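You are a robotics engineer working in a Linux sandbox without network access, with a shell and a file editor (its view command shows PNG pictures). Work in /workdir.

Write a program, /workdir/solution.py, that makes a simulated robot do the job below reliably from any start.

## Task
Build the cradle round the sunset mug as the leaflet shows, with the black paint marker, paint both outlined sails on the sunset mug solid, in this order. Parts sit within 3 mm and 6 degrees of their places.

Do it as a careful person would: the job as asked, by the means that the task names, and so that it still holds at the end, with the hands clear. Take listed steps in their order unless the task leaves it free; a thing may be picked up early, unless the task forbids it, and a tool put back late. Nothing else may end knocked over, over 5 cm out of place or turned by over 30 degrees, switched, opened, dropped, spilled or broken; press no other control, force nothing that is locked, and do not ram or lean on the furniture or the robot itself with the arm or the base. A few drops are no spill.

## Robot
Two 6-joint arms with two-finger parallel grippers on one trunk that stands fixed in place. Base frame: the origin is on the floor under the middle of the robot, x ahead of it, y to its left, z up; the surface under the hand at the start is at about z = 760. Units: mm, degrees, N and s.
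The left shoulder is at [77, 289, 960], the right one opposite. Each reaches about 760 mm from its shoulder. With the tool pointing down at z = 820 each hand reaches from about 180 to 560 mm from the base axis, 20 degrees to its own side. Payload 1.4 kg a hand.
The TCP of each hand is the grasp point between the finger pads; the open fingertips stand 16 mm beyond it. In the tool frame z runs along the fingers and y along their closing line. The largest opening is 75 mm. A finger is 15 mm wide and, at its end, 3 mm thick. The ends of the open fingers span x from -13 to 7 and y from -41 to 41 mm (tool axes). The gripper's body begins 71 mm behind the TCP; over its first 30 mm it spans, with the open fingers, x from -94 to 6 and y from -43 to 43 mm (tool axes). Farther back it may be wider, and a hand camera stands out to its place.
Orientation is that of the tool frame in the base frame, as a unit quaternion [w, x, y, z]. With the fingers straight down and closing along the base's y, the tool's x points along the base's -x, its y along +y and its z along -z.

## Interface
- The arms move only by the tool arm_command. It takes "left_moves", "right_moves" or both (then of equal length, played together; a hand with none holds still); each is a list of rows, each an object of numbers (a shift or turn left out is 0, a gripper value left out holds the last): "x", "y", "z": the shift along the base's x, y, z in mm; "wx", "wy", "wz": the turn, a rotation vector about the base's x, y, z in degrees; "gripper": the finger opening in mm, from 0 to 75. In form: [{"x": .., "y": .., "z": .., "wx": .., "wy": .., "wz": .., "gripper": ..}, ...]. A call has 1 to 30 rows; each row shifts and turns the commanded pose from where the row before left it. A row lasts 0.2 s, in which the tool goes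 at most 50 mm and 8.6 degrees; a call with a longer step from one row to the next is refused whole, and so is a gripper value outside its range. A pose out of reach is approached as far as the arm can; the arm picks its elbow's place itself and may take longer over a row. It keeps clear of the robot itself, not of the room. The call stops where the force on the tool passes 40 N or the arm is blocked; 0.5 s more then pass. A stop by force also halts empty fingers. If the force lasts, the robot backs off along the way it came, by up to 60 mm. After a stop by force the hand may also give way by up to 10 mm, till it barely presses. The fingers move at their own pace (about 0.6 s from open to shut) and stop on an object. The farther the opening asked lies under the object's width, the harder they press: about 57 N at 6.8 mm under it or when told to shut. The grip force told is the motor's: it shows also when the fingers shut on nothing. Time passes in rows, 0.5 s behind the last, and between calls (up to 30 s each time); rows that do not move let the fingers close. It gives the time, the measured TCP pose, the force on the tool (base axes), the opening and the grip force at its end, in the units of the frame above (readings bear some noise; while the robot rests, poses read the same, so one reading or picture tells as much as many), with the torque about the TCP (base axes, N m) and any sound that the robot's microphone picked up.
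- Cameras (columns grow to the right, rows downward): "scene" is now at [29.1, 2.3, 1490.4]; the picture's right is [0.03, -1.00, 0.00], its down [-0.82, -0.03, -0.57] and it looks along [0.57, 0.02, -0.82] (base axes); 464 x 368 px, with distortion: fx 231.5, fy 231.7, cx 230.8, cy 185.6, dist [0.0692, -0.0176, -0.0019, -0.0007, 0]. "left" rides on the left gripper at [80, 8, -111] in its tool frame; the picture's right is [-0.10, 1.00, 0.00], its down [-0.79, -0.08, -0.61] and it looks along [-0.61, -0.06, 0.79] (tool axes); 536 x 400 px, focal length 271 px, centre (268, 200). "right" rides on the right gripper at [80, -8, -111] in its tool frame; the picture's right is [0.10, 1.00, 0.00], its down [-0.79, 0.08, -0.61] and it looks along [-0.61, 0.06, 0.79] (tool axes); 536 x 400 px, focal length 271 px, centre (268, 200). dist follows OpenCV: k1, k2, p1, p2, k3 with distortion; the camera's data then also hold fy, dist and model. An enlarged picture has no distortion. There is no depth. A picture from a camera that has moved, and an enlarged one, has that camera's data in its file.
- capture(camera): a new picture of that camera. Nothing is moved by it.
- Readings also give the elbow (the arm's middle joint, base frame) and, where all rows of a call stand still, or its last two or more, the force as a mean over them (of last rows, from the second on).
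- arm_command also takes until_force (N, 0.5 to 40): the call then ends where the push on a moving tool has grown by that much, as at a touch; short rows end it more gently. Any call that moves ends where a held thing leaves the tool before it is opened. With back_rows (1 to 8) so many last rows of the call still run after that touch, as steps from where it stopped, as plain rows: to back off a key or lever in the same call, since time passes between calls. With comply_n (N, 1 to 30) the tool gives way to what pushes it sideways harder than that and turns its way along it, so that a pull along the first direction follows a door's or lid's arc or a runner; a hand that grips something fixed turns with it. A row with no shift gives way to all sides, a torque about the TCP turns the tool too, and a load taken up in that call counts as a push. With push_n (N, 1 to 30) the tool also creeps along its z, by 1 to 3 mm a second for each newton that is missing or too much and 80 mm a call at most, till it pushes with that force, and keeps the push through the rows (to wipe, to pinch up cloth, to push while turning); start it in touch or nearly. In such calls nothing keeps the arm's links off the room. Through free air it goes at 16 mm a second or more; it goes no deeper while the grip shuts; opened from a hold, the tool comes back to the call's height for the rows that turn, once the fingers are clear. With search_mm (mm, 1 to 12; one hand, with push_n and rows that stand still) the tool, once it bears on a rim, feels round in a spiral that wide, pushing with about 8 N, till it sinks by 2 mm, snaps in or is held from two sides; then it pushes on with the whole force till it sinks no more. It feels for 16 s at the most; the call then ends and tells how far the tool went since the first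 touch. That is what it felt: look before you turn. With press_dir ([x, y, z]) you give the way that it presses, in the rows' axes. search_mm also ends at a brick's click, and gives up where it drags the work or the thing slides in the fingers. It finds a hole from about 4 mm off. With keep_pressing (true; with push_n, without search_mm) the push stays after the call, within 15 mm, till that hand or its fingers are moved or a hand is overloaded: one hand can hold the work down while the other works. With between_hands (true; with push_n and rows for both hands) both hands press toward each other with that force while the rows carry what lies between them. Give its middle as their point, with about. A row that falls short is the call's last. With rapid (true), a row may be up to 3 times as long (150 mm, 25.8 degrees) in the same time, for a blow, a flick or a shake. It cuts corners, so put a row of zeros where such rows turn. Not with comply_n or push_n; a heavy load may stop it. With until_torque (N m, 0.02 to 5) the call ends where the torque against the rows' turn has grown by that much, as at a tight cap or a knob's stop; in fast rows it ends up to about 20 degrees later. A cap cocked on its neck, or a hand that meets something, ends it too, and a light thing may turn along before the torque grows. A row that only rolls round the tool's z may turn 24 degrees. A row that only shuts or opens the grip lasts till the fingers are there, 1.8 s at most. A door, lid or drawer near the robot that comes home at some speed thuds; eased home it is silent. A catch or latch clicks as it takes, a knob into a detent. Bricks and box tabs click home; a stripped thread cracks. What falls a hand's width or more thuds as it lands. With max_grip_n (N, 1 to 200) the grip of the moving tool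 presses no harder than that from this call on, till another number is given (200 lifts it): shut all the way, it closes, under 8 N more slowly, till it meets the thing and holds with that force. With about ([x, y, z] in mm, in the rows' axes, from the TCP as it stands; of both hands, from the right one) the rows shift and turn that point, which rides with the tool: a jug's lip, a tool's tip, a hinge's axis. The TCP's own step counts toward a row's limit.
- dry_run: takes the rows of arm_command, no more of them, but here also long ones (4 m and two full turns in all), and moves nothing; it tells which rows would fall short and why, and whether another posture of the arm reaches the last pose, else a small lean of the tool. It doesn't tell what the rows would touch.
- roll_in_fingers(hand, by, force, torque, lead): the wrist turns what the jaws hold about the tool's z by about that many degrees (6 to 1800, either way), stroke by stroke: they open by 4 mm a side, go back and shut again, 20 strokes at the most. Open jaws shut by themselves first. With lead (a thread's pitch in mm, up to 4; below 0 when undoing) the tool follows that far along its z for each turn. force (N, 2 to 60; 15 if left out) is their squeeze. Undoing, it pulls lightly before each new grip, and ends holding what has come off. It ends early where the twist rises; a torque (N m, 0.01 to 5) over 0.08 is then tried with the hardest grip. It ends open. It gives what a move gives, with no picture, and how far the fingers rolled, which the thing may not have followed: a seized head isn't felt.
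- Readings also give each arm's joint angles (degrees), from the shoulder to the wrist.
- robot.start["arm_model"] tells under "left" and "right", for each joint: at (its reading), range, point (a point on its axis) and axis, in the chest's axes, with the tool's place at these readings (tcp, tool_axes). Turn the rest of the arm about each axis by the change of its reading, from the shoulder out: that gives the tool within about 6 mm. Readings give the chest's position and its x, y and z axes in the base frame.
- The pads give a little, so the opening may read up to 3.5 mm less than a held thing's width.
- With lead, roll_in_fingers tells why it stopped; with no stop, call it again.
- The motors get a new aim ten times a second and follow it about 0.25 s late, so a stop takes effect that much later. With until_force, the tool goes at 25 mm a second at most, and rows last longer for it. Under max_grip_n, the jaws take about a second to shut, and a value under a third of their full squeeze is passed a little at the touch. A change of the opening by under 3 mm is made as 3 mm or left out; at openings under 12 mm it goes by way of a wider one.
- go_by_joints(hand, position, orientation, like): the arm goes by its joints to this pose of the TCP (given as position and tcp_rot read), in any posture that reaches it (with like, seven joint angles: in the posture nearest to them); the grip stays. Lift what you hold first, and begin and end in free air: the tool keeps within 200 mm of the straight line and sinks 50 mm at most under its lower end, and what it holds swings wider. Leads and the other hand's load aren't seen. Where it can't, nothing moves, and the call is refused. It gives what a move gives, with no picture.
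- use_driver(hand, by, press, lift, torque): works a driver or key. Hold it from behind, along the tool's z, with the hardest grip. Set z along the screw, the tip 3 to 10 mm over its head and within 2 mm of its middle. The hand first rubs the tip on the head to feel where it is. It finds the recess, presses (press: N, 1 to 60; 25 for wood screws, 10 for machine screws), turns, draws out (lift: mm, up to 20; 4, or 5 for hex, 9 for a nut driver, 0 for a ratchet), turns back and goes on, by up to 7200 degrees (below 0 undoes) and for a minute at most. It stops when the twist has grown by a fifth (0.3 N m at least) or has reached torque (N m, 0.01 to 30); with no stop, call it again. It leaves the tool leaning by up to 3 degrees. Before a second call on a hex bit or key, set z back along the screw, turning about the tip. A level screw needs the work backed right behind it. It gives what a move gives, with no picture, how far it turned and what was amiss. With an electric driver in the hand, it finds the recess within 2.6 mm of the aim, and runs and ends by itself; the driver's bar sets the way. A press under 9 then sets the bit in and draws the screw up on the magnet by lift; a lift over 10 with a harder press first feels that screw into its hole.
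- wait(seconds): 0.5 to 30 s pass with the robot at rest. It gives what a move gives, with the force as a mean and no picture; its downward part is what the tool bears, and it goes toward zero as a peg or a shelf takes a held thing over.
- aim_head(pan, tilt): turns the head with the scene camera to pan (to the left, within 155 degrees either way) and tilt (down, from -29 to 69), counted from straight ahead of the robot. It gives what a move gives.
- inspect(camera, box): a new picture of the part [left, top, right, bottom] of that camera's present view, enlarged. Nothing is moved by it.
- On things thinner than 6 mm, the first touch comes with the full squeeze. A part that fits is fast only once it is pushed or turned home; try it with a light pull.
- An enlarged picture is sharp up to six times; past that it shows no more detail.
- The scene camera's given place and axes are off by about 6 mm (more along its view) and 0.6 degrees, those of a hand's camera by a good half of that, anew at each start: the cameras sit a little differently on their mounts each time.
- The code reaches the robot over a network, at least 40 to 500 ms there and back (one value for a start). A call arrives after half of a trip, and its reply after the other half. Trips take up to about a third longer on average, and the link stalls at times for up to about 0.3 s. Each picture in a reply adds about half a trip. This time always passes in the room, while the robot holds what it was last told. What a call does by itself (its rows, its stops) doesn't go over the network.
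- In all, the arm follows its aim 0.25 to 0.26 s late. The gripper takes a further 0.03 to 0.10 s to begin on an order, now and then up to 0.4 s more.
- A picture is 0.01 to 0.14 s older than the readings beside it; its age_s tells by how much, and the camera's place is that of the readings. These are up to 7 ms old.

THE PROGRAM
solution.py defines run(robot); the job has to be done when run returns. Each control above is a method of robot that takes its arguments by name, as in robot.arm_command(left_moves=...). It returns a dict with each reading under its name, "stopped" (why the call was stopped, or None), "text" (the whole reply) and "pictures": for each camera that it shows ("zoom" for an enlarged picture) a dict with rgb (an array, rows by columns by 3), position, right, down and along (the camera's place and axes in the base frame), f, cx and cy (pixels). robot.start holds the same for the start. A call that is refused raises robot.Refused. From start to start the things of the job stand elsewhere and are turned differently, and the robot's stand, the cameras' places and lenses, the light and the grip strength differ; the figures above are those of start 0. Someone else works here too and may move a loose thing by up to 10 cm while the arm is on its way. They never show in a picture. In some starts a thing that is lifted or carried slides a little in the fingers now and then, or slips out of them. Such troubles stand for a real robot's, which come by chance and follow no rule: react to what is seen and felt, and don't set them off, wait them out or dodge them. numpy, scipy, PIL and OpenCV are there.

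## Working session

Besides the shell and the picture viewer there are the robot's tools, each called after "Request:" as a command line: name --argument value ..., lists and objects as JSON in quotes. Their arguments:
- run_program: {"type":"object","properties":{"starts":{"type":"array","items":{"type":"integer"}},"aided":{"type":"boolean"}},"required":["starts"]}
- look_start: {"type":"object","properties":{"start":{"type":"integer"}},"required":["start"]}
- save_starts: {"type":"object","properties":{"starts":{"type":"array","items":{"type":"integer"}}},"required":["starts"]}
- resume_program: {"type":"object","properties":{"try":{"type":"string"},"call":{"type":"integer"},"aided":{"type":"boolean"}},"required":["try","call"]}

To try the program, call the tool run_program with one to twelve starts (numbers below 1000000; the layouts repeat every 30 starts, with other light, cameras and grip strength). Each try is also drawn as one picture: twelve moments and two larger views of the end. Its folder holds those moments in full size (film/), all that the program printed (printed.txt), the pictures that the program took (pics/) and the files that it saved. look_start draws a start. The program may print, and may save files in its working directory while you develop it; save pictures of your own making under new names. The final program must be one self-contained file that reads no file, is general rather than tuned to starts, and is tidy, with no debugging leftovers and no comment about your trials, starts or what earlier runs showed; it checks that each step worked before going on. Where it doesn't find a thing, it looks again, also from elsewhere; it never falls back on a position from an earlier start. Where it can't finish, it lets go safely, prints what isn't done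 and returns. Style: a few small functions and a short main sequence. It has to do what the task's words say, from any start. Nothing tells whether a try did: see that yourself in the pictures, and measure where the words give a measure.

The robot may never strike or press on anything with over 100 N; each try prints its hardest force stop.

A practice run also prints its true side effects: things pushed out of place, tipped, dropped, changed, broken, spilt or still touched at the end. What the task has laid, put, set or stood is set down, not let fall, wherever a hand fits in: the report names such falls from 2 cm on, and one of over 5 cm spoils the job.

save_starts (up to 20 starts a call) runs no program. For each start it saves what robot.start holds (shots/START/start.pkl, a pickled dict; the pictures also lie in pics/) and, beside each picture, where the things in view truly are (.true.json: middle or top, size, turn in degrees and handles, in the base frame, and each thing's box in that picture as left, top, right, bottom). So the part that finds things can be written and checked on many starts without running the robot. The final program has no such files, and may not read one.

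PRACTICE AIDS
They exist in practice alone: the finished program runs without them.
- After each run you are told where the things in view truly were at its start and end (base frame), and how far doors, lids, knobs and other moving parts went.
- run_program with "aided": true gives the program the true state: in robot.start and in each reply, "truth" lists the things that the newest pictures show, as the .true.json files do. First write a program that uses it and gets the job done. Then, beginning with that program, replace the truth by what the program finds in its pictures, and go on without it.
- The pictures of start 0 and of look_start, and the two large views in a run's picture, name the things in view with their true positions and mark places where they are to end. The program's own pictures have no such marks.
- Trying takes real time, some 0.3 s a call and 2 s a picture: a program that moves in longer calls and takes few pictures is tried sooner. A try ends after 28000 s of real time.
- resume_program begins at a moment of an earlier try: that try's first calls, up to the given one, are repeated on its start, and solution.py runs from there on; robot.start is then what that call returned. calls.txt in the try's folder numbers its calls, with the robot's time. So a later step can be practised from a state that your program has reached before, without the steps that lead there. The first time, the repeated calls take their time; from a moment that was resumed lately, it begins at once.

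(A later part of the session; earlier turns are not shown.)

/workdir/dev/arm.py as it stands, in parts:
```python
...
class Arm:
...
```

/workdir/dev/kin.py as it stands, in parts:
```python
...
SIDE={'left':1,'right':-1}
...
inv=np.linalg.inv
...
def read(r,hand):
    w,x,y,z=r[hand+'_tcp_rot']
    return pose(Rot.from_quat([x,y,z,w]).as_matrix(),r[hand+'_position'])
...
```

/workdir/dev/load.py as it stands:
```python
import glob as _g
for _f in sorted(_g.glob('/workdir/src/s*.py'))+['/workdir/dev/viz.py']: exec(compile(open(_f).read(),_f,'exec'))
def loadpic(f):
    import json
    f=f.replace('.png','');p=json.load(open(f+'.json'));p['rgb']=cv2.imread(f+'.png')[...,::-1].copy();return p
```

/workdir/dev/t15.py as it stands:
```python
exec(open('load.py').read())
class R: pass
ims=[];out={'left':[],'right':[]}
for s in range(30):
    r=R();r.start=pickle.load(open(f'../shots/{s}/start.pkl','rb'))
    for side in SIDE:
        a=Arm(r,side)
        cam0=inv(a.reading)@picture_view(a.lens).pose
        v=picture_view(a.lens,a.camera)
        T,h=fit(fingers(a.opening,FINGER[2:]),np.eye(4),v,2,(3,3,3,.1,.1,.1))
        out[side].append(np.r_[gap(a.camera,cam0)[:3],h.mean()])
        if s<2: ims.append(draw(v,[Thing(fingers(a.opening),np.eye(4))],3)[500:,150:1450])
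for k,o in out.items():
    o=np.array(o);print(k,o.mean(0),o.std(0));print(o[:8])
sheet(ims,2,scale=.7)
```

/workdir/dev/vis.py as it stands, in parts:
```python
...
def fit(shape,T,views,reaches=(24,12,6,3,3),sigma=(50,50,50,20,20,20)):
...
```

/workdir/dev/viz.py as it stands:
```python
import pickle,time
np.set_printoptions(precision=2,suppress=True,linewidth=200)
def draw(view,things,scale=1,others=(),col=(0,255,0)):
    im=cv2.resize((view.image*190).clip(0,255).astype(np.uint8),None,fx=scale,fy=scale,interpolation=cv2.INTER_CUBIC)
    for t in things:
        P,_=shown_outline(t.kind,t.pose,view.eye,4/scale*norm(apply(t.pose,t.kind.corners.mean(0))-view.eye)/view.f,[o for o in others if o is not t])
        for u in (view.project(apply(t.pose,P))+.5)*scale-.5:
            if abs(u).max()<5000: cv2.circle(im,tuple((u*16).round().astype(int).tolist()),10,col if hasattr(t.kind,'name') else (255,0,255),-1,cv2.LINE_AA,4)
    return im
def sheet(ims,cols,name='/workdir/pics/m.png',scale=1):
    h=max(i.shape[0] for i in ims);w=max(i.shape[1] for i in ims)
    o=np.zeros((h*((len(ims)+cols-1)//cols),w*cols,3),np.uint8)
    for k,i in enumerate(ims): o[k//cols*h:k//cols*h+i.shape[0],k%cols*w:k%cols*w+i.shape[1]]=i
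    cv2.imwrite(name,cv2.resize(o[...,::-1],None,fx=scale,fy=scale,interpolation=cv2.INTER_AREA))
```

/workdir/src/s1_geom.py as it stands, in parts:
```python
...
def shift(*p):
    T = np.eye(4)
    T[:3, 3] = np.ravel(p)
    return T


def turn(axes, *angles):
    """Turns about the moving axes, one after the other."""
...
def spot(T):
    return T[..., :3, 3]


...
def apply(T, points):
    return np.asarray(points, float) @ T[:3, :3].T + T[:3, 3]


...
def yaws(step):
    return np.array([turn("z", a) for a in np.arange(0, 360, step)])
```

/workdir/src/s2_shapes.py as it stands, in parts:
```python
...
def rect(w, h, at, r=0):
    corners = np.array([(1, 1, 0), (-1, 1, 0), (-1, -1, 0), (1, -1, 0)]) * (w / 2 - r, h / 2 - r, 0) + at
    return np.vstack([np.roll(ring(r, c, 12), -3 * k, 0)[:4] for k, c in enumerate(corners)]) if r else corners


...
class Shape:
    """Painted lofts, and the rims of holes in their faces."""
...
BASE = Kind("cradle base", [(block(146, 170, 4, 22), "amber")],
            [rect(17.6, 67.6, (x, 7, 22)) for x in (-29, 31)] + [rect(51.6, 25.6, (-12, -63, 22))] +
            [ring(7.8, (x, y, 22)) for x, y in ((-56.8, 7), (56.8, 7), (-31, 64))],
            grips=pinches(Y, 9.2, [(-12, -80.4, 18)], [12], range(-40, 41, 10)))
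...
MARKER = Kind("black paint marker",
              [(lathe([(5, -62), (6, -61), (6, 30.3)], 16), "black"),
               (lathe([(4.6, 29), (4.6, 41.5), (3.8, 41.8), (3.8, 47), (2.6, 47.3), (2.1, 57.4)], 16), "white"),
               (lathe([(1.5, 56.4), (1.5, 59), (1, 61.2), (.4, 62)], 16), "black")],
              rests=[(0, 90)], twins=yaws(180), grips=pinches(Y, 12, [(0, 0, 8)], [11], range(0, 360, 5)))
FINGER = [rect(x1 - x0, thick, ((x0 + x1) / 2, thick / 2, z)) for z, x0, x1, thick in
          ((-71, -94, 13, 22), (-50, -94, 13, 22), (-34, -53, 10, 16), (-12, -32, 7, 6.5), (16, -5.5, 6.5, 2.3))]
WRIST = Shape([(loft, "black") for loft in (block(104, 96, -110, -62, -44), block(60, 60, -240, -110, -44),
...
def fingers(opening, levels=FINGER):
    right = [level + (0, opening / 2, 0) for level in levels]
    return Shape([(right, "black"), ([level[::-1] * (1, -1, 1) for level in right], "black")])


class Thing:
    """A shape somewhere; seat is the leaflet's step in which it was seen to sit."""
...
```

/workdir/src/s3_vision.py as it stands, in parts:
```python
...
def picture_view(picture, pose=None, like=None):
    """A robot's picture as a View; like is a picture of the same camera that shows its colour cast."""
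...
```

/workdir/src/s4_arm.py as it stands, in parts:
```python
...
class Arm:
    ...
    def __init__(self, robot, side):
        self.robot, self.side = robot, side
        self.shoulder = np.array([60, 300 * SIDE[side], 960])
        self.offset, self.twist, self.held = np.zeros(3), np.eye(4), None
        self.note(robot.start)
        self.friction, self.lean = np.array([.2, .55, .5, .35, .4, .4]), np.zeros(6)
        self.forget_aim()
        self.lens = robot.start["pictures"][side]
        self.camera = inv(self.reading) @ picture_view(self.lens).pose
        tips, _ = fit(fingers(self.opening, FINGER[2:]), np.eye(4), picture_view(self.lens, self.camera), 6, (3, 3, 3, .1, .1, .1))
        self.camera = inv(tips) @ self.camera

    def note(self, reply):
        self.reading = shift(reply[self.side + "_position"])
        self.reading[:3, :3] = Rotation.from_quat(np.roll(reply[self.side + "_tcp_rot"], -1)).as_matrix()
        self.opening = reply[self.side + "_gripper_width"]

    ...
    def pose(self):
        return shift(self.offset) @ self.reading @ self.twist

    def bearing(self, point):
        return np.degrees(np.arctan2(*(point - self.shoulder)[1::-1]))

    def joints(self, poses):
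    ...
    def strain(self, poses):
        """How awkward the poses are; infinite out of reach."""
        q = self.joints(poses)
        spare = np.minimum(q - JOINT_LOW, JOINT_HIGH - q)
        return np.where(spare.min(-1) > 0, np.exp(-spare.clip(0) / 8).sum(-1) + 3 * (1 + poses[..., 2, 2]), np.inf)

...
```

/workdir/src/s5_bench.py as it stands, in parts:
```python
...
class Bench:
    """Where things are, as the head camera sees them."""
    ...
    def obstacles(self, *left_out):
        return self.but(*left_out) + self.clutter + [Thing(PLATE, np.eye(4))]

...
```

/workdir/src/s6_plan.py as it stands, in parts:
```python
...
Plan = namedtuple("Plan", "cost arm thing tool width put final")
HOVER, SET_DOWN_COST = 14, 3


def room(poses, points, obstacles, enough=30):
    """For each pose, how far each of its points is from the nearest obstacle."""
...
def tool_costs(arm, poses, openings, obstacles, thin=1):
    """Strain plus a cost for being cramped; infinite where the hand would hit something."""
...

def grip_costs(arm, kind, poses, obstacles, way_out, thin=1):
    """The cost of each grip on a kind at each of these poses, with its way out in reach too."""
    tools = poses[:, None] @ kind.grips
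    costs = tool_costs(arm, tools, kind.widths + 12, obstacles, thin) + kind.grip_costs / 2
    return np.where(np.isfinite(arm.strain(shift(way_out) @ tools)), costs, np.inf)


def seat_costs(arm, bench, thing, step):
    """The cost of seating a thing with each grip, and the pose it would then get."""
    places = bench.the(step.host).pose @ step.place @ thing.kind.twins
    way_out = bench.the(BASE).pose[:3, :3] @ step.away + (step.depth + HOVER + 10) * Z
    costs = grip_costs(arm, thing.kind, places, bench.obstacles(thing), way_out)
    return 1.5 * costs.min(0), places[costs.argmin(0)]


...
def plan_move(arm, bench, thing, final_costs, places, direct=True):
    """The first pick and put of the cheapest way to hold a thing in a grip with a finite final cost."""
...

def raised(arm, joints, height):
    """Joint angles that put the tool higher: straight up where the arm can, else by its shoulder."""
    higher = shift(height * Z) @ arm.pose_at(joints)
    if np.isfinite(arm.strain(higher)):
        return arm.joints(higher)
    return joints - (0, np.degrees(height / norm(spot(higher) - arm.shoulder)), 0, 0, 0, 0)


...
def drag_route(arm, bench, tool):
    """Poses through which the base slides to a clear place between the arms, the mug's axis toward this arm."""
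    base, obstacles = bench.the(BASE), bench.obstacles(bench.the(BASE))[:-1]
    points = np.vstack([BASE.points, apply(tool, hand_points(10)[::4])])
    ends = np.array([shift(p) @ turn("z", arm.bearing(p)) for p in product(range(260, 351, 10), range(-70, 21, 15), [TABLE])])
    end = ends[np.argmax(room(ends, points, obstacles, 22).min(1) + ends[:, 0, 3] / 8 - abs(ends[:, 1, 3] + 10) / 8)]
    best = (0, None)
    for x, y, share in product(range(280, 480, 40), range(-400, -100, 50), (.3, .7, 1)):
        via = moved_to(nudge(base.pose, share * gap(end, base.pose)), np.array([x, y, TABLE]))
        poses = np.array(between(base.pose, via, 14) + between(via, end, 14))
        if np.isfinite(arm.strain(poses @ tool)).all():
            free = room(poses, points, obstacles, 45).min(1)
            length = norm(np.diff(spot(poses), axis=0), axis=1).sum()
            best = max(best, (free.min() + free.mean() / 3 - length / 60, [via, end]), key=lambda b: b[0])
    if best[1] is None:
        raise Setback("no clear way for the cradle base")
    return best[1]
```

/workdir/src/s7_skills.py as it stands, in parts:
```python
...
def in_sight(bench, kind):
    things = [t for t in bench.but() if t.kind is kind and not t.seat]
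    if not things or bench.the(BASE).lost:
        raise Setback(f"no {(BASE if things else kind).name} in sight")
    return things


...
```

View /workdir/pics/m.png

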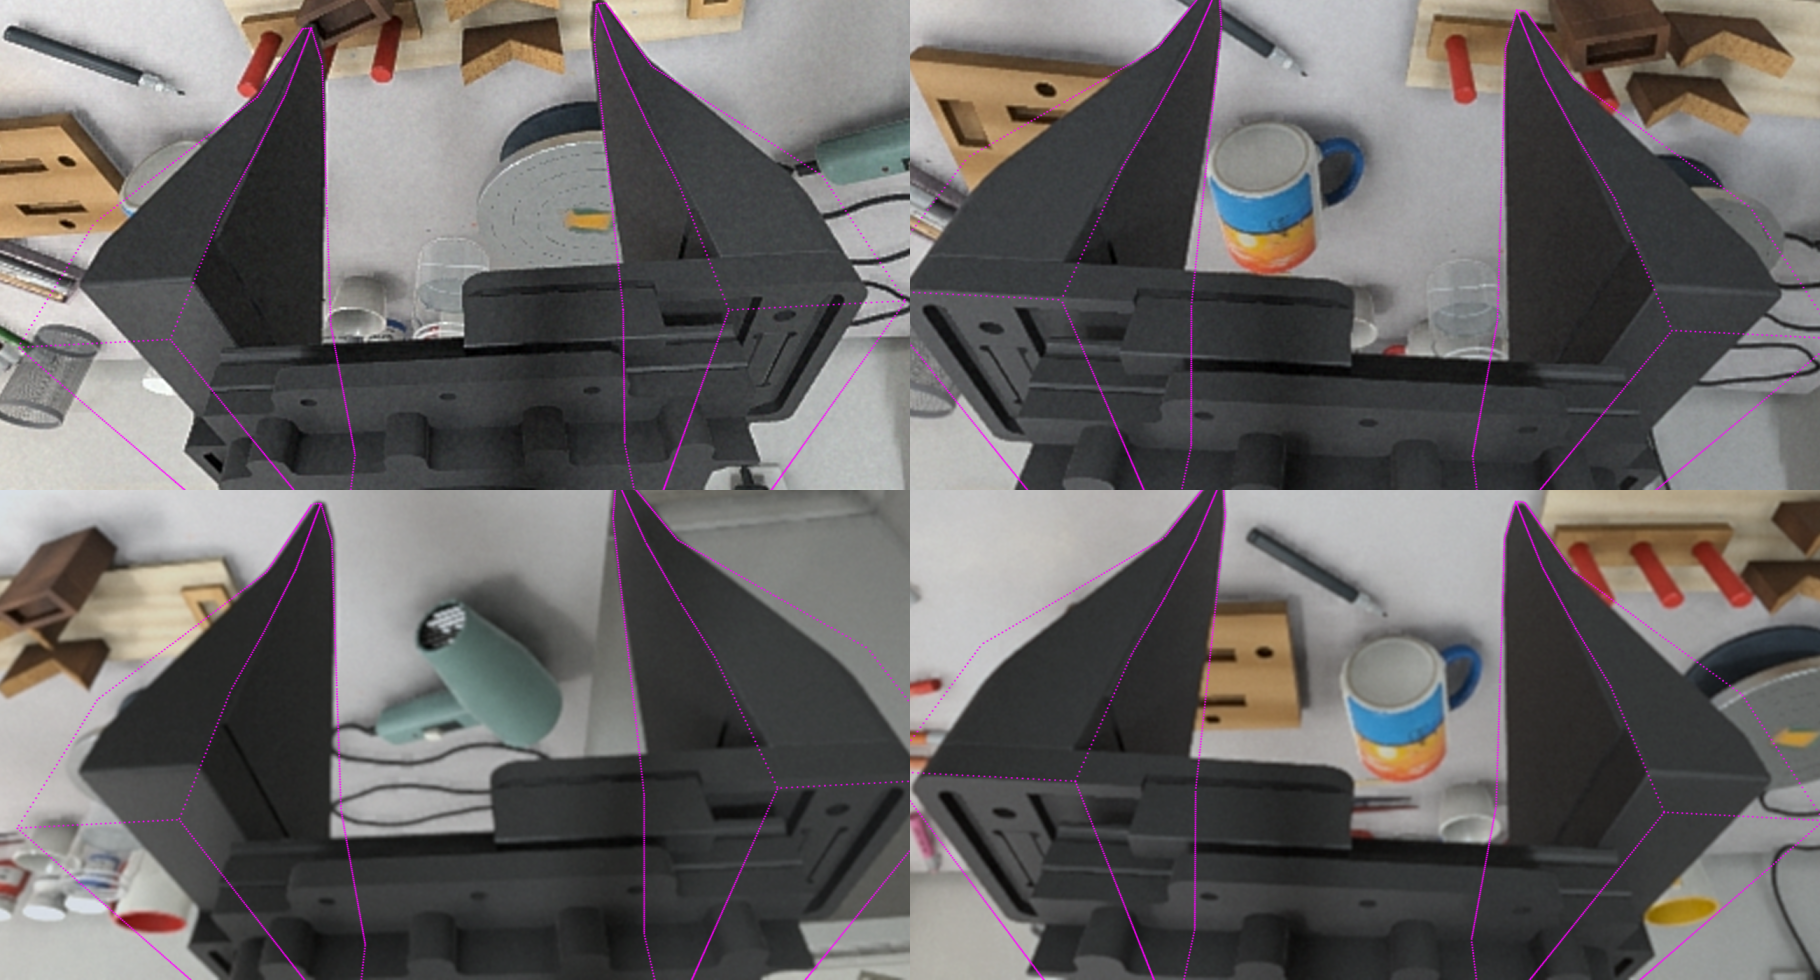

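```bash
cd /workdir/dev && cat > t16.py <<'E'
exec(open('load.py').read())
class R: pass
S=[pickle.load(open(f'../shots/{s}/start.pkl','rb')) for s in range(30)]
def lv(spec): return [rect(x1 - x0, thick, ((x0 + x1) / 2, y0+thick / 2, z)) for z, x0, x1, y0,thick in spec]
for spec in [((-12,-32,7,0,6.5),(16,-5.5,6.5,0,2.3)),((-12,-32,7,0.8,6.5),(16,-5.5,6.5,0.8,2.3)),((-12,-32,7,0,8),(16,-5.5,6.5,0,3)),((-12,-32,7,0.3,7.5),(16,-7,6.5,0.3,3))]:
    out=[]
    for st in S:
        r=R();r.start=st
        for side in SIDE:
            a=Arm.__new__(Arm);a.side=side;a.note(st);a.lens=st['pictures'][side]
            cam0=inv(a.reading)@picture_view(a.lens).pose
            v=picture_view(a.lens,cam0)
            T,h=fit(fingers(a.opening,lv(spec)),np.eye(4),v,6,(3,3,3,.1,.1,.1))
            out.append(np.r_[-spot(T),h.mean()])
    o=np.array(out);print(o.mean(0),o.std(0),o[1])
E
python3 t16.py
```

```text
[-0.66  0.09  0.58  0.49] [2.63 1.97 2.4  0.04] [-2.36  0.53  3.67  0.51]
[ 0.77  0.11 -1.96  0.5 ] [2.84 2.03 2.52 0.04] [-0.85  0.38  1.11  0.5 ]
[0.11 0.09 1.03 0.49] [2.79 2.   2.4  0.04] [-1.48  0.41  3.45  0.48]
[0.38 0.1  0.32 0.5 ] [2.8  2.01 2.45 0.04] [-1.23  0.42  3.01  0.49]
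```

```bash
cd /workdir && python3 - <<'E'
import re
p='src/s2_shapes.py';s=open(p).read()
s=s.replace("((-71, -94, 13, 22), (-50, -94, 13, 22), (-34, -53, 10, 16), (-12, -32, 7, 6.5), (16, -5.5, 6.5, 2.3))","((-71, -94, 8, 22), (-50, -94, 8, 22), (-34, -53, 7.5, 16), (-12, -32, 7, 7.5), (16, -6, 6.5, 2.8))")
open(p,'w').write(s)
p='src/s4_arm.py';s=open(p).read()
s=s.replace("fingers(self.opening, FINGER[2:])","fingers(self.opening + .5, FINGER[3:])")
open(p,'w').write(s)
E
cd dev; sed -i 's/FINGER\[2:\]/FINGER[3:]/' t15.py; python3 t15.py | grep -E "left|right"; mkdir -p cache; cp /tmp/bench*.pkl cache/; ls cache
cat > t17.py <<'E'
exec(open('load.py').read())
import sys
class R: pass
def setup(s):
    r=R();r.start=pickle.load(open(f'../shots/{s}/start.pkl','rb'))
    arms=[Arm(r,side) for side in SIDE];b=Bench(None)
    P,C=pickle.load(open(f'cache/bench{s}.pkl','rb'))
    for t,p in zip(b.things,P): t.pose,t.lost=p,False
    for c in C:
        lo=c[c[:,2]<TABLE+1];lo=lo[ConvexHull(lo[:,:2]).vertices]
        b.clutter.append(Thing(Shape([([lo,lo+(c[:,2].max()-TABLE)*Z],'any')]),np.eye(4)))
    return arms,b
def desc(p):
    T=p.thing.pose@p.tool;U=p.put@p.tool
    return f"{p.thing.kind.name[:8]:8} {p.arm.side[0]} c={p.cost:.1f} w={p.width} fin={int(p.final)} pick {spot(T).round()} tilt {np.degrees(np.arccos(-T[2,2])):.0f} q6 {p.arm.joints(T)[5]:.0f} -> {spot(U).round()} tilt {np.degrees(np.arccos(-U[2,2])):.0f} q6 {p.arm.joints(U)[5]:.0f}"
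if __name__=='__main__':
  for s in map(int,sys.argv[1:]):
    arms,b=setup(s);print('start',s);t0=time.time()
    nib = inv(MARKER.grips)[:, :3, 2]
    costs = np.where((nib[:, 0] > 0) & (nib[:, 2] > .4), 20 * abs(nib[:, 2] - .5), np.inf)
    p=plan_move(arms[1],b,b.the(MARKER),costs,MARKER.grips,False);print(' ',desc(p),round(time.time()-t0));p.thing.pose=p.put
    base=b.the(BASE);c=grip_costs(arms[1], BASE, base.pose[None], b.obstacles(base), 45 * Z)[0]
    try: route=drag_route(arms[1],b,BASE.grips[c.argmin()])
    except Setback as e: print(e,c.min());continue
    print('  drag',c.min().round(1),[gap(T,np.eye(4))[[0,1,5]].round() for T in route],round(time.time()-t0));base.pose=route[-1]
    for step in LEAFLET:
        for k in range(4):
            t0=time.time()
            plans=[plan_move(a,b,t,*seat_costs(a,b,t,step)) for a in arms for t in in_sight(b,step.kind)]
            p=min(plans,key=lambda p:p.cost);print(' ',desc(p),round(time.time()-t0))
            if not np.isfinite(p.cost): p.thing.pose=b.the(step.host).pose@step.place;p.thing.seat=step;break
            p.thing.pose=p.put
            if p.final: p.thing.seat=step;break
E
python3 t17.py 0 & python3 t17.py 5 > /tmp/o5; wait; cat /tmp/o5
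```

```text
left [ 0.03 -0.02 -0.1   0.51] [2.74 2.17 2.6  0.03]
right [0.48 0.22 0.55 0.48] [2.87 1.81 2.35 0.03]
bench0.pkl
bench1.pkl
bench2.pkl
bench20.pkl
bench23.pkl
bench29.pkl
bench3.pkl
bench4.pkl
bench5.pkl
bench6.pkl
bench7.pkl
bench9.pkl
start 0
  black pa r c=5.0 w=12 fin=0 pick [ 457. -214.  777.] tilt 15 q6 -41 -> [ 348. -435.  777.] tilt 15 q6 89 0
  drag 0.7 [array([ 280., -200.,   54.]), array([260., -25.,  54.])] 1
  vee bloc l c=0.7 w=16 fin=1 pick [460. 122. 806.] tilt 0 q6 59 -> [256.  17. 807.] tilt 0 q6 -17 1
  vee bloc l c=1.6 w=16 fin=1 pick [407. 121. 806.] tilt 0 q6 -112 -> [254. -57. 807.] tilt 0 q6 -23 0
  stop peg l c=inf w=14 fin=1 pick [439. -67. 830.] tilt 0 q6 -42 -> [190. -12. 832.] tilt 0 q6 -115 56
  sunset m l c=inf w=9 fin=1 pick [ 578. -118.  772.] tilt 61 q6 -45 -> [187.  21. 849.] tilt 55 q6 -147 0
  stop peg l c=3.2 w=14 fin=1 pick [446.  24. 834.] tilt 10 q6 -87 -> [289.  26. 836.] tilt 10 q6 -92 21
  stop peg l c=inf w=14 fin=1 pick [438. -22. 830.] tilt 0 q6 -37 -> [221. -67. 832.] tilt 0 q6 -115 13
  hand res r c=0.3 w=50 fin=1 pick [392.  11. 829.] tilt 0 q6 22 -> [304. -72. 831.] tilt 0 q6 72 0
  cork pad l c=4.0 w=26 fin=1 pick [359. 268. 782.] tilt 50 q6 -61 -> [305. -70. 853.] tilt 10 q6 -102 0
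start 5
  black pa r c=5.7 w=12 fin=0 pick [ 561. -122.  776.] tilt 20 q6 -36 -> [ 388. -434.  776.] tilt 20 q6 92 0
  drag 1.0 [array([ 440., -250.,   32.]), array([350., -10.,  45.])] 1
  vee bloc l c=0.5 w=66 fin=1 pick [495. 253. 806.] tilt 0 q6 -1 -> [367.  17. 808.] tilt 0 q6 -82 2
  vee bloc l c=0.6 w=66 fin=1 pick [545. 248. 806.] tilt 10 q6 -0 -> [325. -25. 808.] tilt 10 q6 82 1
  stop peg l c=0.3 w=14 fin=1 pick [512. 174. 830.] tilt 10 q6 -19 -> [282.  14. 832.] tilt 10 q6 7 21
  sunset m l c=7.8 w=9 fin=0 pick [650.  35. 776.] tilt 37 q6 -58 -> [375. 387. 776.] tilt 37 q6 52 0
  sunset m l c=1.8 w=9 fin=1 pick [393. 372. 776.] tilt 26 q6 70 -> [292.  53. 854.] tilt 0 q6 -81 0
  stop peg l c=3.2 w=14 fin=1 pick [506.  89. 834.] tilt 10 q6 -90 -> [386.  36. 836.] tilt 10 q6 -74 45
  stop peg l c=3.8 w=14 fin=1 pick [520. 133. 834.] tilt 10 q6 92 -> [304. -46. 836.] tilt 10 q6 71 14
  hand res l c=11.7 w=50 fin=0 pick [593. 152. 777.] tilt 20 q6 -16 -> [320. 343. 777.] tilt 20 q6 65 2
  hand res l c=7.9 w=50 fin=0 pick [344. 311. 776.] tilt 30 q6 36 -> [328. 326. 816.] tilt 60 q6 -85 3
  hand res l c=2.3 w=50 fin=1 pick [330. 329. 819.] tilt 10 q6 -57 -> [385. -62. 831.] tilt 10 q6 -3 2
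  cork pad l c=6.2 w=54 fin=1 pick [483. 429. 784.] tilt 19 q6 -57 -> [383. -60. 852.] tilt 30 q6 -3 1
```

```bash
cd /workdir && python3 - <<'E'
p='src/s6_plan.py';s=open(p).read()
a=s.index("def grip_costs");b=s.index("def raised")
s=s[:a]+'''def grip_costs(arms, kind, poses, obstacles, way_out, thin=1):
    """For each pose of a kind, the cost of each hold: of each grip with the first arm, then with the next."""
    tools = poses[:, None] @ kind.grips
    return np.hstack([tool_costs(arm, tools, kind.widths + 12, obstacles, thin) + kind.grip_costs / 2 +
                      arm.strain(shift(way_out) @ tools) / 9 for arm in arms])


def seat_costs(arms, bench, thing, step):
    """The cost of seating a thing with each hold, and the pose it would then get."""
    places = bench.the(step.host).pose @ step.place @ thing.kind.twins
    way_out = bench.the(BASE).pose[:3, :3] @ step.away + (step.depth + HOVER + 10) * Z
    costs = grip_costs(arms, thing.kind, places, bench.obstacles(thing), way_out)
    return 1.5 * costs.min(0), places[costs.argmin(0)]


def free_spot(bench, thing, liked):
    """A clear place on the table near the liked one."""
    spots = np.array([shift(x, y, TABLE + 5) for x in range(270, 520, 20) for y in range(-450, 460, 20)])
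    free = room(spots, np.zeros((1, 3)), bench.obstacles(thing), 70 + thing.kind.radius)[:, 0]
    return spot(spots[np.argmax(free - .3 * norm(spot(spots)[:, :2] - liked, axis=1))]) - 5 * Z


def resting_costs(arms, bench, thing):
    """Poses in which a thing can be set down, and for each the cost of each hold and the twin that it takes."""
    kind, rests = thing.kind, []
    for liked in SPARE_PLACES[:1] if kind is MARKER else SPARE_PLACES:
        place = free_spot(bench, thing, liked)
        rests += [shift(place - apply(rest, kind.corners)[:, 2].min() * Z) @ yaw @ rest @ kind.twins
                  for rest in kind.rests for yaw in yaws(120 if kind is PEG else 30)]
    costs = np.array([grip_costs(arms, kind, poses, bench.obstacles(thing), 35 * Z, 4) for poses in rests])
    return np.array(rests), costs.min(1), costs.argmin(1)


def plan_move(arms, bench, thing, final_costs, places, first=None, by_table=True, direct=True):
    """The first pick and put of the cheapest way to get a thing into a hold with a finite final cost."""
    kind = thing.kind
    picks = grip_costs(arms, kind, thing.pose @ kind.twins, bench.obstacles(thing), 35 * Z)
    picks += np.repeat([0 if first in (None, arm) else SET_DOWN_COST for arm in arms], len(kind.grips))
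    onward, final = final_costs, np.full(len(final_costs), direct)
    if by_table and not (direct and (picks + final_costs).min() < SET_DOWN_COST + final_costs.min() + 1):
        rests, holds, twins = resting_costs(arms, bench, thing)
        for _ in range(4):
            by_rest = holds + SET_DOWN_COST + (holds + onward).min(1, keepdims=True)
            onward = np.minimum(final_costs, by_rest.min(0))
        final &= final_costs <= onward
        onward = np.where(final, final_costs, by_rest.min(0))
        rest = by_rest.argmin(0)
        places = np.where(final[:, None, None], places, rests[rest, twins[rest, range(len(rest))]])
    twin, hold = np.unravel_index((picks + onward).argmin(), picks.shape)
    hand, grip = divmod(hold, len(kind.grips))
    return Plan(picks[twin, hold] + onward[hold], arms[hand], thing, kind.twins[twin] @ kind.grips[grip],
                kind.widths[grip], places[hold] @ inv(kind.twins[twin]), final[hold])


'''+s[b:]
s=s.replace("HOVER, SET_DOWN_COST = 14, 3\n","HOVER, SET_DOWN_COST = 14, 3\nSPARE_PLACES = [(350, -450), (310, 0), (330, 330)]\n")
s=s.replace('''    ends = np.array([shift(p) @ turn("z", arm.bearing(p)) for p in product(range(260, 351, 10), range(-70, 21, 15), [TABLE])])
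    end = ends[np.argmax(room(ends, points, obstacles, 22).min(1) + ends[:, 0, 3] / 8 - abs(ends[:, 1, 3] + 10) / 8)]
''','''    ends = np.array([shift(p) @ turn("z", arm.bearing(p)) for p in product(range(310, 361, 10), range(-270, -29, 15), [TABLE])])
    end = ends[np.argmax(room(ends, points, obstacles, 22).min(1) + ends[:, 0, 3] / 7 + ends[:, 1, 3] / 14)]
''').replace("range(280, 480, 40), range(-400, -100, 50)","range(300, 480, 40), range(-400, -100, 40)")
open(p,'w').write(s)
p='dev/t17.py';s=open(p).read()
s=s.replace("plan_move(arms[1],b,b.the(MARKER),costs,MARKER.grips,False)","plan_move(arms[1:],b,b.the(MARKER),costs,MARKER.grips,direct=False)").replace("grip_costs(arms[1],","grip_costs(arms[1:],")
s=s.replace('''plans=[plan_move(a,b,t,*seat_costs(a,b,t,step)) for a in arms for t in in_sight(b,step.kind)]
            p=min(plans,key=lambda p:p.cost);''','''plans=[plan_move(arms,b,t,*seat_costs(arms,b,t,step),by_table=False) for t in in_sight(b,step.kind)]
            t=min(plans,key=lambda p:p.cost).thing;p=plan_move(arms,b,t,*seat_costs(arms,b,t,step));''')
open(p,'w').write(s)
E
cd dev; python3 t17.py 0 1 2 3 4 6 > /tmp/o4 & python3 t17.py 7 9 20 23 29 5 > /tmp/o5; wait; cat /tmp/o4 /tmp/o5 | sed 's/\.\([] ]\)/\1/g; s/  */ /g; s/array//g; s/tilt /t/g; s/pick //' | grep -v "c=[012]\.. w=\(16\|66\|14\)" | grep -v black
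```

```text
start 0
 drag 0.8 [([ 300., -240., 10]), ([ 360., -225., 14])] 1
 sunset m r c=2.0 w=9 fin=1 [ 559 -129 781] t21 q6 -28 -> [ 317 -159 853] t25 q6 -27 0
 stop peg r c=3.4 w=14 fin=1 [439 -24 834] t10 q6 87 -> [ 415 -204 836] t10 q6 1 28
 stop peg l c=inf w=14 fin=1 [445 22 830] t0 q6 -33 -> [ 303 -232 832] t0 q6 -75 18
 hand res r c=0.4 w=50 fin=1 [392 11 829] t0 q6 22 -> [ 364 -289 831] t0 q6 70 1
 cork pad l c=4.6 w=54 fin=0 [362 266 784] t19 q6 11 -> [294 -8 784] t30 q6 -63 3
 cork pad r c=0.4 w=54 fin=1 [291 -10 781] t10 q6 18 -> [ 364 -290 849] t10 q6 65 1
start 1
 drag 1.1 [([ 300., -200., 32]), ([320., -30., 46])] 2
 sunset m r c=2.7 w=9 fin=1 [ 622 -141 780] t26 q6 -35 -> [249 1 852] t35 q6 -30 0
 stop peg l c=3.9 w=14 fin=1 [507 15 834] t10 q6 -99 -> [355 17 836] t10 q6 -80 30
 stop peg l c=inf w=14 fin=1 [506 -31 830] t0 q6 -33 -> [276 -66 832] t0 q6 -100 21
 hand res l c=2.4 w=50 fin=1 [437 149 819] t10 q6 -35 -> [356 -82 831] t10 q6 -8 3
 cork pad l c=9.6 w=54 fin=0 [584 205 781] t30 q6 4 -> [330 330 781] t30 q6 73 3
 cork pad l c=4.9 w=54 fin=0 [333 324 778] t20 q6 48 -> [351 188 780] t21 q6 39 3
 cork pad r c=1.3 w=54 fin=1 [353 184 780] t39 q6 -62 -> [358 -83 849] t10 q6 69 1
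start 2
 drag 0.8 [([ 380., -280., 23]), ([ 360., -105., 33])] 1
 sunset m r c=3.2 w=9 fin=1 [597 -38 780] t29 q6 -27 -> [298 -59 851] t40 q6 -29 0
 stop peg r c=5.4 w=14 fin=1 [478 13 835] t0 q6 108 -> [404 -68 836] t0 q6 1 20
 stop peg l c=inf w=14 fin=1 [479 57 831] t0 q6 -28 -> [ 309 -130 832] t0 q6 -88 26
 hand res l c=3.4 w=50 fin=0 [487 256 828] t0 q6 80 -> [310 110 819] t0 q6 -6 5
 hand res r c=0.3 w=50 fin=1 [310 110 819] t0 q6 83 -> [ 384 -164 831] t0 q6 73 2
 cork pad l c=8.7 w=54 fin=0 [560 74 778] t20 q6 3 -> [308 87 778] t20 q6 82 3
 cork pad r c=5.0 w=54 fin=0 [307 84 778] t20 q6 -3 -> [ 289 -328 780] t21 q6 36 3
 cork pad r c=2.4 w=54 fin=1 [ 288 -326 781] t9 q6 50 -> [ 386 -167 848] t40 q6 52 1
start 3
 drag 0.7 [([ 340., -240., 20]), ([ 360., -135., 29])] 1
 sunset m l c=2.5 w=9 fin=1 [574 -3 776] t28 q6 -47 -> [313 -64 854] t15 q6 -93 0
 stop peg r c=4.5 w=14 fin=1 [444 28 834] t0 q6 97 -> [ 406 -101 836] t0 q6 1 18
 stop peg l c=inf w=14 fin=1 [443 72 830] t0 q6 -28 -> [ 307 -156 832] t0 q6 -86 19
 hand res l c=10.0 w=50 fin=0 [512 330 779] t40 q6 -13 -> [290 91 779] t40 q6 52 6
 hand res r c=7.6 w=50 fin=0 [290 49 777] t0 q6 -30 -> [ 452 -320 777] t0 q6 -30 6
 hand res r c=4.4 w=50 fin=1 [ 449 -322 776] t40 q6 -33 -> [ 382 -199 829] t50 q6 44 6
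 cork pad l c=3.4 w=54 fin=0 [380 380 781] t0 q6 -75 -> [290 50 781] t0 q6 -42 4
 cork pad r c=0.5 w=54 fin=1 [291 50 781] t10 q6 49 -> [ 380 -197 849] t10 q6 67 1
start 4
 drag 1.0 [([ 380., -240., 12]), ([360., -45., 40])] 1
 sunset m r c=3.6 w=9 fin=1 [611 -18 780] t33 q6 -27 -> [292 -8 851] t45 q6 -29 0
 stop peg l c=3.4 w=14 fin=1 [498 76 834] t10 q6 -92 -> [400 -2 836] t10 q6 -73 25
 stop peg l c=4.2 w=14 fin=1 [499 31 834] t10 q6 -98 -> [311 -77 836] t10 q6 74 23
 hand res l c=10.9 w=50 fin=0 [425 386 810] t60 q6 0 -> [339 345 776] t30 q6 -32 5
 hand res r c=5.2 w=50 fin=1 [315 304 780] t50 q6 5 -> [ 397 -107 836] t40 q6 54 5
 cork pad l c=2.7 w=54 fin=1 [573 108 781] t20 q6 -25 -> [391 -99 849] t20 q6 -1 1
start 6
 drag 0.8 [([ 340., -240., 31]), ([ 330., -135., 31])] 1
 sunset m r c=2.3 w=9 fin=1 [ 578 -119 781] t23 q6 -29 -> [269 -86 853] t30 q6 -28 0
 stop peg r c=3.6 w=14 fin=1 [458 -11 834] t10 q6 88 -> [376 -99 836] t10 q6 1 33
 stop peg l c=inf w=14 fin=1 [454 35 830] t0 q6 -31 -> [ 278 -159 832] t0 q6 -91 19
 hand res l c=10.8 w=24 fin=0 [436 192 822] t60 q6 -16 -> [330 428 789] t30 q6 -43 4
 hand res l c=5.4 w=24 fin=0 [330 386 789] t40 q6 -87 -> [292 73 817] t50 q6 -70 5
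 hand res r c=0.2 w=50 fin=1 [290 70 819] t0 q6 82 -> [ 353 -195 831] t0 q6 71 4
 cork pad l c=5.2 w=54 fin=0 [402 308 777] t30 q6 -77 -> [292 69 781] t11 q6 -14 3
 cork pad r c=1.6 w=54 fin=1 [297 66 784] t29 q6 -100 -> [ 354 -198 852] t20 q6 60 1
start 7
 drag 0.8 [([ 380., -240., 13]), ([360., -30., 42])] 1
 sunset m l c=2.7 w=9 fin=1 [601 31 780] t19 q6 99 -> [292 10 854] t15 q6 36 0
 stop peg l c=3.3 w=14 fin=1 [502 112 834] t10 q6 -91 -> [399 14 836] t10 q6 -73 31
 stop peg l c=4.0 w=14 fin=1 [503 69 835] t10 q6 -96 -> [312 -64 836] t10 q6 73 17
 hand res l c=3.1 w=50 fin=1 [427 382 828] t20 q6 -85 -> [392 -84 831] t20 q6 -1 2
 cork pad l c=5.8 w=54 fin=0 [505 422 778] t10 q6 -60 -> [290 149 780] t31 q6 62 3
 cork pad r c=2.7 w=54 fin=1 [290 145 781] t19 q6 -27 -> [395 -87 848] t30 q6 61 1
start 9
 drag 0.7 [([ 300., -240., 8]), ([ 360., -165., 24])] 1
 sunset m r c=2.3 w=9 fin=1 [552 -63 780] t23 q6 -26 -> [ 306 -109 853] t30 q6 -28 0
 stop peg l c=7.1 w=14 fin=0 [448 89 830] t0 q6 -72 -> [290 30 820] t0 q6 -59 27
 stop peg r c=4.0 w=14 fin=1 [290 30 824] t0 q6 64 -> [ 409 -135 836] t0 q6 1 20
 stop peg l c=inf w=14 fin=1 [459 47 830] t0 q6 -30 -> [ 305 -182 832] t0 q6 -83 17
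 hand res l c=3.3 w=50 fin=0 [369 254 819] t1 q6 -34 -> [290 30 819] t0 q6 -45 5
 hand res r c=0.2 w=50 fin=1 [290 30 819] t0 q6 50 -> [ 375 -227 831] t0 q6 71 2
 cork pad l c=inf w=54 fin=0 [449 303 771] t180 q6 99 -> [290 30 781] t0 q6 -45 3
start 20
 drag 1.0 [([ 300., -240., 33]), ([310., -30., 47])] 2
 sunset m r c=2.2 w=9 fin=1 [ 604 -184 780] t23 q6 -37 -> [238 1 853] t30 q6 -29 0
 stop peg r c=4.4 w=14 fin=1 [500 -96 834] t0 q6 93 -> [343 16 836] t0 q6 1 32
 stop peg l c=inf w=14 fin=1 [501 -51 830] t0 q6 -37 -> [266 -67 832] t0 q6 -102 20
 hand res l c=10.7 w=50 fin=0 [503 109 820] t60 q6 74 -> [339 225 776] t30 q6 -51 5
 hand res r c=7.2 w=50 fin=0 [317 187 779] t40 q6 2 -> [ 487 -456 820] t50 q6 75 5
 hand res r c=0.2 w=50 fin=1 [ 490 -450 819] t0 q6 -74 -> [348 -82 831] t0 q6 73 2
 cork pad l c=2.3 w=26 fin=1 [503 161 795] t0 q6 -15 -> [348 -82 853] t0 q6 -95 1
start 23
 drag 0.7 [([ 300., -240., 13]), ([ 360., -195., 19])] 1
 sunset m r c=2.2 w=9 fin=1 [548 -85 781] t21 q6 -23 -> [ 311 -133 853] t25 q6 -28 0
 stop peg r c=3.5 w=14 fin=1 [427 11 834] t10 q6 92 -> [ 413 -169 836] t10 q6 1 21
 stop peg l c=inf w=14 fin=1 [431 56 830] t0 q6 -31 -> [ 304 -207 832] t0 q6 -79 19
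 hand res l c=8.0 w=50 fin=0 [507 7 777] t20 q6 -31 -> [290 27 777] t20 q6 40 5
 hand res l c=7.4 w=50 fin=0 [290 25 777] t0 q6 36 -> [290 25 777] t0 q6 36 4
 hand res l c=7.4 w=50 fin=0 [290 25 777] t0 q6 36 -> [290 25 777] t0 q6 36 5
 hand res l c=7.4 w=50 fin=0 [290 25 777] t0 q6 36 -> [290 25 777] t0 q6 36 5
 cork pad l c=7.9 w=54 fin=0 [392 301 781] t20 q6 46 -> [290 156 780] t29 q6 -97 2
 cork pad r c=3.9 w=54 fin=0 [290 152 780] t21 q6 -26 -> [ 470 -357 778] t20 q6 68 2
 cork pad r c=0.3 w=54 fin=1 [ 470 -355 778] t0 q6 -92 -> [290 -29 777] t0 q6 -36 0
start 29
 drag 0.7 [([ 340., -200., 31]), ([ 360., -120., 31])] 1
 sunset m l c=2.4 w=9 fin=1 [558 -15 780] t26 q6 98 -> [301 -65 854] t0 q6 47 0
 stop peg r c=4.6 w=14 fin=1 [431 47 835] t0 q6 98 -> [405 -85 836] t0 q6 1 33
 stop peg l c=inf w=14 fin=1 [433 90 831] t0 q6 -29 -> [ 308 -143 832] t0 q6 -87 31
 hand res l c=3.3 w=24 fin=0 [442 289 828] t1 q6 -1 -> [290 90 819] t0 q6 70 5
 hand res r c=0.2 w=50 fin=1 [290 90 819] t0 q6 84 -> [ 382 -180 831] t0 q6 72 2
 cork pad l c=7.7 w=22 fin=0 [513 108 782] t0 q6 -101 -> [293 75 779] t41 q6 7 3
 cork pad r c=2.4 w=54 fin=1 [288 66 781] t9 q6 -2 -> [ 384 -183 848] t40 q6 51 1
start 5
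 drag 1.1 [([ 460., -280., 42]), ([360., -30., 42])] 2
 sunset m l c=7.9 w=9 fin=0 [650 35 776] t37 q6 -58 -> [ 451 -181 776] t37 q6 -78 0
 sunset m r c=1.5 w=9 fin=1 [ 455 -178 778] t24 q6 2 -> [294 21 854] t10 q6 -10 0
 stop peg l c=3.4 w=14 fin=1 [506 89 834] t10 q6 -90 -> [399 14 836] t10 q6 -73 17
 stop peg l c=3.9 w=14 fin=1 [520 133 834] t10 q6 92 -> [312 -64 836] t10 q6 73 6
 hand res l c=9.7 w=50 fin=0 [593 152 777] t20 q6 -16 -> [330 347 777] t20 q6 104 2
 hand res r c=5.4 w=50 fin=1 [330 299 780] t50 q6 -19 -> [399 -91 836] t40 q6 55 2
 cork pad l c=5.5 w=54 fin=0 [483 426 781] t1 q6 -65 -> [328 187 781] t1 q6 89 2
 cork pad r c=1.5 w=54 fin=1 [326 183 784] t29 q6 1 -> [395 -87 852] t20 q6 66 0
```

```bash
cd /workdir/dev && cat > t18.py <<'E'
exec(open('t17.py').read().split("if __name__")[0])
arms,b=setup(1);b.clutter=[]
for d,yaw in eval(sys.argv[1]):
    for t in b.things: t.lost=True;t.seat=None
    base=b.the(BASE);base.lost=False;base.pose=shift(60+d,-300,TABLE)@turn('z',yaw);o=f'{d} {yaw}:'
    for step in LEAFLET:
        t=next(t for t in b.things if t.kind is step.kind and t.lost)
        c,P=seat_costs(arms[1:],b,t,step);k=c.argmin();U=P[k]@t.kind.grips[k]
        o+=f" | {c[k]:.1f} n{np.isfinite(c).sum()} w{t.kind.widths[k]} t{np.degrees(np.arccos(-U[2,2])):.0f} q{arms[1].joints(U)[5]:.0f}"
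        t.pose=b.the(step.host).pose@step.place;t.lost=False
    print(o)
E
python3 t18.py "product((310,340,370),(30,60,75,90))" > /tmp/o4 & python3 t18.py "product((310,340,370),(-30,-60,-75,-90))" > /tmp/o5; wait; cat /tmp/o4 /tmp/o5
```

```text
310 30: | 0.2 n123 w66 t0 q-23 | 0.3 n105 w66 t0 q-28 | 0.2 n78 w14 t0 q-86 | 0.6 n70 w9 t0 q-20 | 2.9 n10 w14 t10 q-20 | inf n0 w14 t0 q-30 | 0.1 n50 w50 t0 q44 | 0.2 n72 w54 t0 q44
310 60: | 0.2 n119 w66 t0 q-49 | 0.3 n123 w66 t0 q-57 | 0.2 n72 w14 t0 q1 | 0.6 n117 w9 t0 q-39 | 2.8 n14 w14 t10 q-42 | 3.5 n16 w14 t10 q95 | 0.1 n40 w50 t0 q21 | 0.2 n72 w54 t0 q21
310 75: | 0.2 n122 w66 t0 q-62 | 0.3 n109 w66 t0 q-72 | 0.2 n78 w14 t0 q-15 | 0.6 n126 w9 t0 q-56 | 2.7 n16 w14 t10 q-54 | 3.4 n14 w14 t10 q80 | 0.1 n42 w50 t0 q10 | 0.2 n72 w54 t0 q10
310 90: | 0.3 n115 w66 t0 q-76 | 0.3 n115 w66 t0 q76 | 0.2 n78 w14 t0 q19 | 0.6 n109 w9 t0 q69 | 2.7 n20 w14 t10 q-66 | 3.3 n12 w14 t10 q66 | 0.1 n42 w50 t0 q-2 | 0.2 n76 w54 t0 q-2
340 30: | 0.2 n123 w66 t0 q-24 | 0.3 n129 w66 t0 q-28 | 0.2 n78 w14 t0 q-88 | 0.6 n73 w9 t0 q-22 | 3.2 n8 w14 t10 q-21 | inf n0 w14 t0 q-30 | 0.1 n48 w50 t0 q46 | 0.2 n64 w54 t0 q46
340 60: | 0.2 n121 w66 t0 q-50 | 0.3 n125 w66 t0 q-57 | 0.2 n80 w14 t0 q1 | 0.6 n125 w9 t0 q-41 | 2.8 n14 w14 t10 q-43 | 3.6 n18 w14 t10 q98 | 0.1 n40 w50 t0 q21 | 0.3 n66 w54 t0 q21
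340 75: | 0.2 n120 w66 t0 q-63 | 0.3 n117 w66 t0 q-72 | 0.2 n80 w14 t0 q-15 | 0.6 n138 w9 t0 q-58 | 2.7 n16 w14 t10 q-55 | 3.4 n14 w14 t10 q82 | 0.1 n36 w50 t0 q10 | 0.3 n66 w54 t0 q10
340 90: | 0.3 n116 w66 t0 q-77 | 0.3 n116 w66 t0 q78 | 0.2 n80 w14 t0 q20 | 0.6 n124 w9 t0 q71 | 2.7 n18 w14 t10 q-68 | 3.3 n10 w14 t10 q68 | 0.2 n36 w50 t0 q-2 | 0.3 n72 w54 t0 q-2
370 30: | 0.3 n117 w66 t0 q-24 | 0.3 n123 w66 t0 q-28 | 0.2 n82 w14 t0 q-90 | 0.6 n76 w9 t5 q-24 | 3.8 n4 w14 t0 q-23 | 5.0 n6 w14 t50 q-36 | 0.1 n42 w50 t0 q47 | 0.3 n62 w54 t0 q47
370 60: | 0.2 n117 w66 t0 q-50 | 0.3 n128 w66 t0 q-57 | 0.2 n82 w14 t0 q54 | 0.6 n124 w9 t0 q-54 | 2.9 n10 w14 t10 q-44 | 3.6 n18 w14 t10 q100 | 0.2 n32 w50 t0 q22 | 0.4 n62 w54 t0 q22
370 75: | 0.2 n117 w66 t0 q-64 | 0.3 n125 w66 t0 q-72 | 0.2 n82 w14 t0 q37 | 0.6 n138 w9 t0 q-59 | 2.8 n14 w14 t10 q-57 | 3.4 n16 w14 t10 q84 | 0.3 n34 w50 t0 q10 | 0.5 n66 w54 t0 q10
370 90: | 0.3 n117 w66 t0 q-78 | 0.3 n119 w66 t0 q79 | 0.2 n82 w14 t0 q-31 | 0.6 n129 w9 t0 q72 | 2.7 n18 w14 t10 q-70 | 3.4 n10 w14 t10 q70 | 0.3 n34 w50 t0 q-1 | 0.6 n68 w54 t0 q-1
310 -30: | 0.2 n123 w66 t0 q25 | 0.3 n105 w66 t0 q30 | 0.1 n82 w14 t0 q-42 | 0.6 n59 w9 t5 q31 | 2.9 n10 w14 t10 q22 | inf n0 w14 t0 q32 | 0.3 n98 w50 t10 q94 | 0.4 n116 w54 t10 q94
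310 -60: | 0.2 n123 w66 t0 q50 | 0.3 n122 w66 t0 q58 | 0.1 n82 w14 t0 q-18 | 0.6 n80 w9 t5 q55 | 2.8 n14 w14 t10 q44 | 3.5 n16 w14 t10 q-95 | 3.1 n12 w50 t20 q-36 | 1.1 n54 w26 t0 q48
310 -75: | 0.2 n121 w66 t0 q63 | 0.3 n116 w66 t0 q73 | 0.1 n82 w14 t0 q-7 | 0.6 n101 w9 t0 q64 | 2.7 n16 w14 t10 q55 | 3.4 n14 w14 t10 q-81 | 3.1 n14 w50 t20 q-16 | 1.1 n58 w26 t0 q65
310 -90: | 0.3 n115 w66 t0 q77 | 0.3 n115 w66 t0 q-77 | 0.1 n82 w14 t0 q4 | 0.6 n126 w9 t0 q76 | 2.7 n20 w14 t10 q67 | 3.3 n12 w14 t10 q-67 | 3.1 n14 w50 t20 q3 | 1.1 n62 w26 t0 q83
340 -30: | 0.2 n121 w66 t0 q26 | 0.3 n129 w66 t0 q30 | 0.1 n82 w14 t0 q-43 | 0.6 n56 w9 t5 q30 | 3.8 n4 w14 t0 q24 | 9.3 n2 w14 t70 q36 | 0.4 n100 w50 t10 q97 | 0.5 n118 w54 t10 q97
340 -60: | 0.2 n119 w66 t0 q51 | 0.3 n130 w66 t0 q58 | 0.1 n82 w14 t0 q-19 | 0.7 n73 w9 t5 q54 | 2.8 n10 w14 t10 q45 | 3.6 n18 w14 t10 q-98 | 3.1 n18 w50 t20 q-35 | 1.1 n60 w26 t0 q49
340 -75: | 0.2 n119 w66 t0 q64 | 0.3 n123 w66 t0 q73 | 0.1 n82 w14 t0 q-7 | 0.7 n93 w9 t5 q66 | 2.8 n16 w14 t10 q57 | 3.4 n14 w14 t10 q-83 | 3.1 n14 w50 t20 q-16 | 1.1 n58 w26 t0 q66
340 -90: | 0.3 n119 w66 t0 q78 | 0.3 n119 w66 t0 q-78 | 0.1 n82 w14 t10 q4 | 0.7 n113 w9 t0 q76 | 2.7 n18 w14 t10 q69 | 3.4 n10 w14 t10 q-69 | 3.1 n14 w50 t20 q2 | 1.1 n62 w26 t0 q83
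370 -30: | 0.3 n115 w66 t0 q26 | 0.3 n122 w66 t0 q30 | 0.1 n82 w14 t0 q-45 | 0.7 n52 w9 t5 q30 | 3.9 n4 w14 t0 q25 | 4.9 n6 w14 t50 q39 | 0.4 n100 w50 t10 q99 | 0.5 n118 w54 t10 q99
370 -60: | 0.3 n115 w66 t0 q52 | 0.3 n125 w66 t0 q59 | 0.2 n82 w14 t10 q-21 | 0.7 n68 w9 t10 q55 | 3.0 n10 w14 t10 q46 | 3.6 n18 w14 t10 q-100 | 3.1 n38 w50 t20 q-34 | 1.1 n78 w26 t0 q50
370 -75: | 0.2 n116 w66 t0 q65 | 0.3 n123 w66 t0 q73 | 0.2 n82 w14 t10 q-8 | 0.8 n82 w9 t10 q68 | 2.8 n14 w14 t10 q58 | 3.4 n16 w14 t10 q-84 | 3.1 n20 w50 t20 q-16 | 1.1 n64 w26 t0 q67
370 -90: | 0.3 n117 w66 t0 q79 | 0.3 n117 w66 t0 q-79 | 0.2 n82 w14 t10 q4 | 0.8 n96 w9 t5 q78 | 2.7 n18 w14 t10 q71 | 3.4 n10 w14 t10 q-71 | 3.1 n20 w50 t20 q2 | 1.1 n68 w26 t0 q84
```

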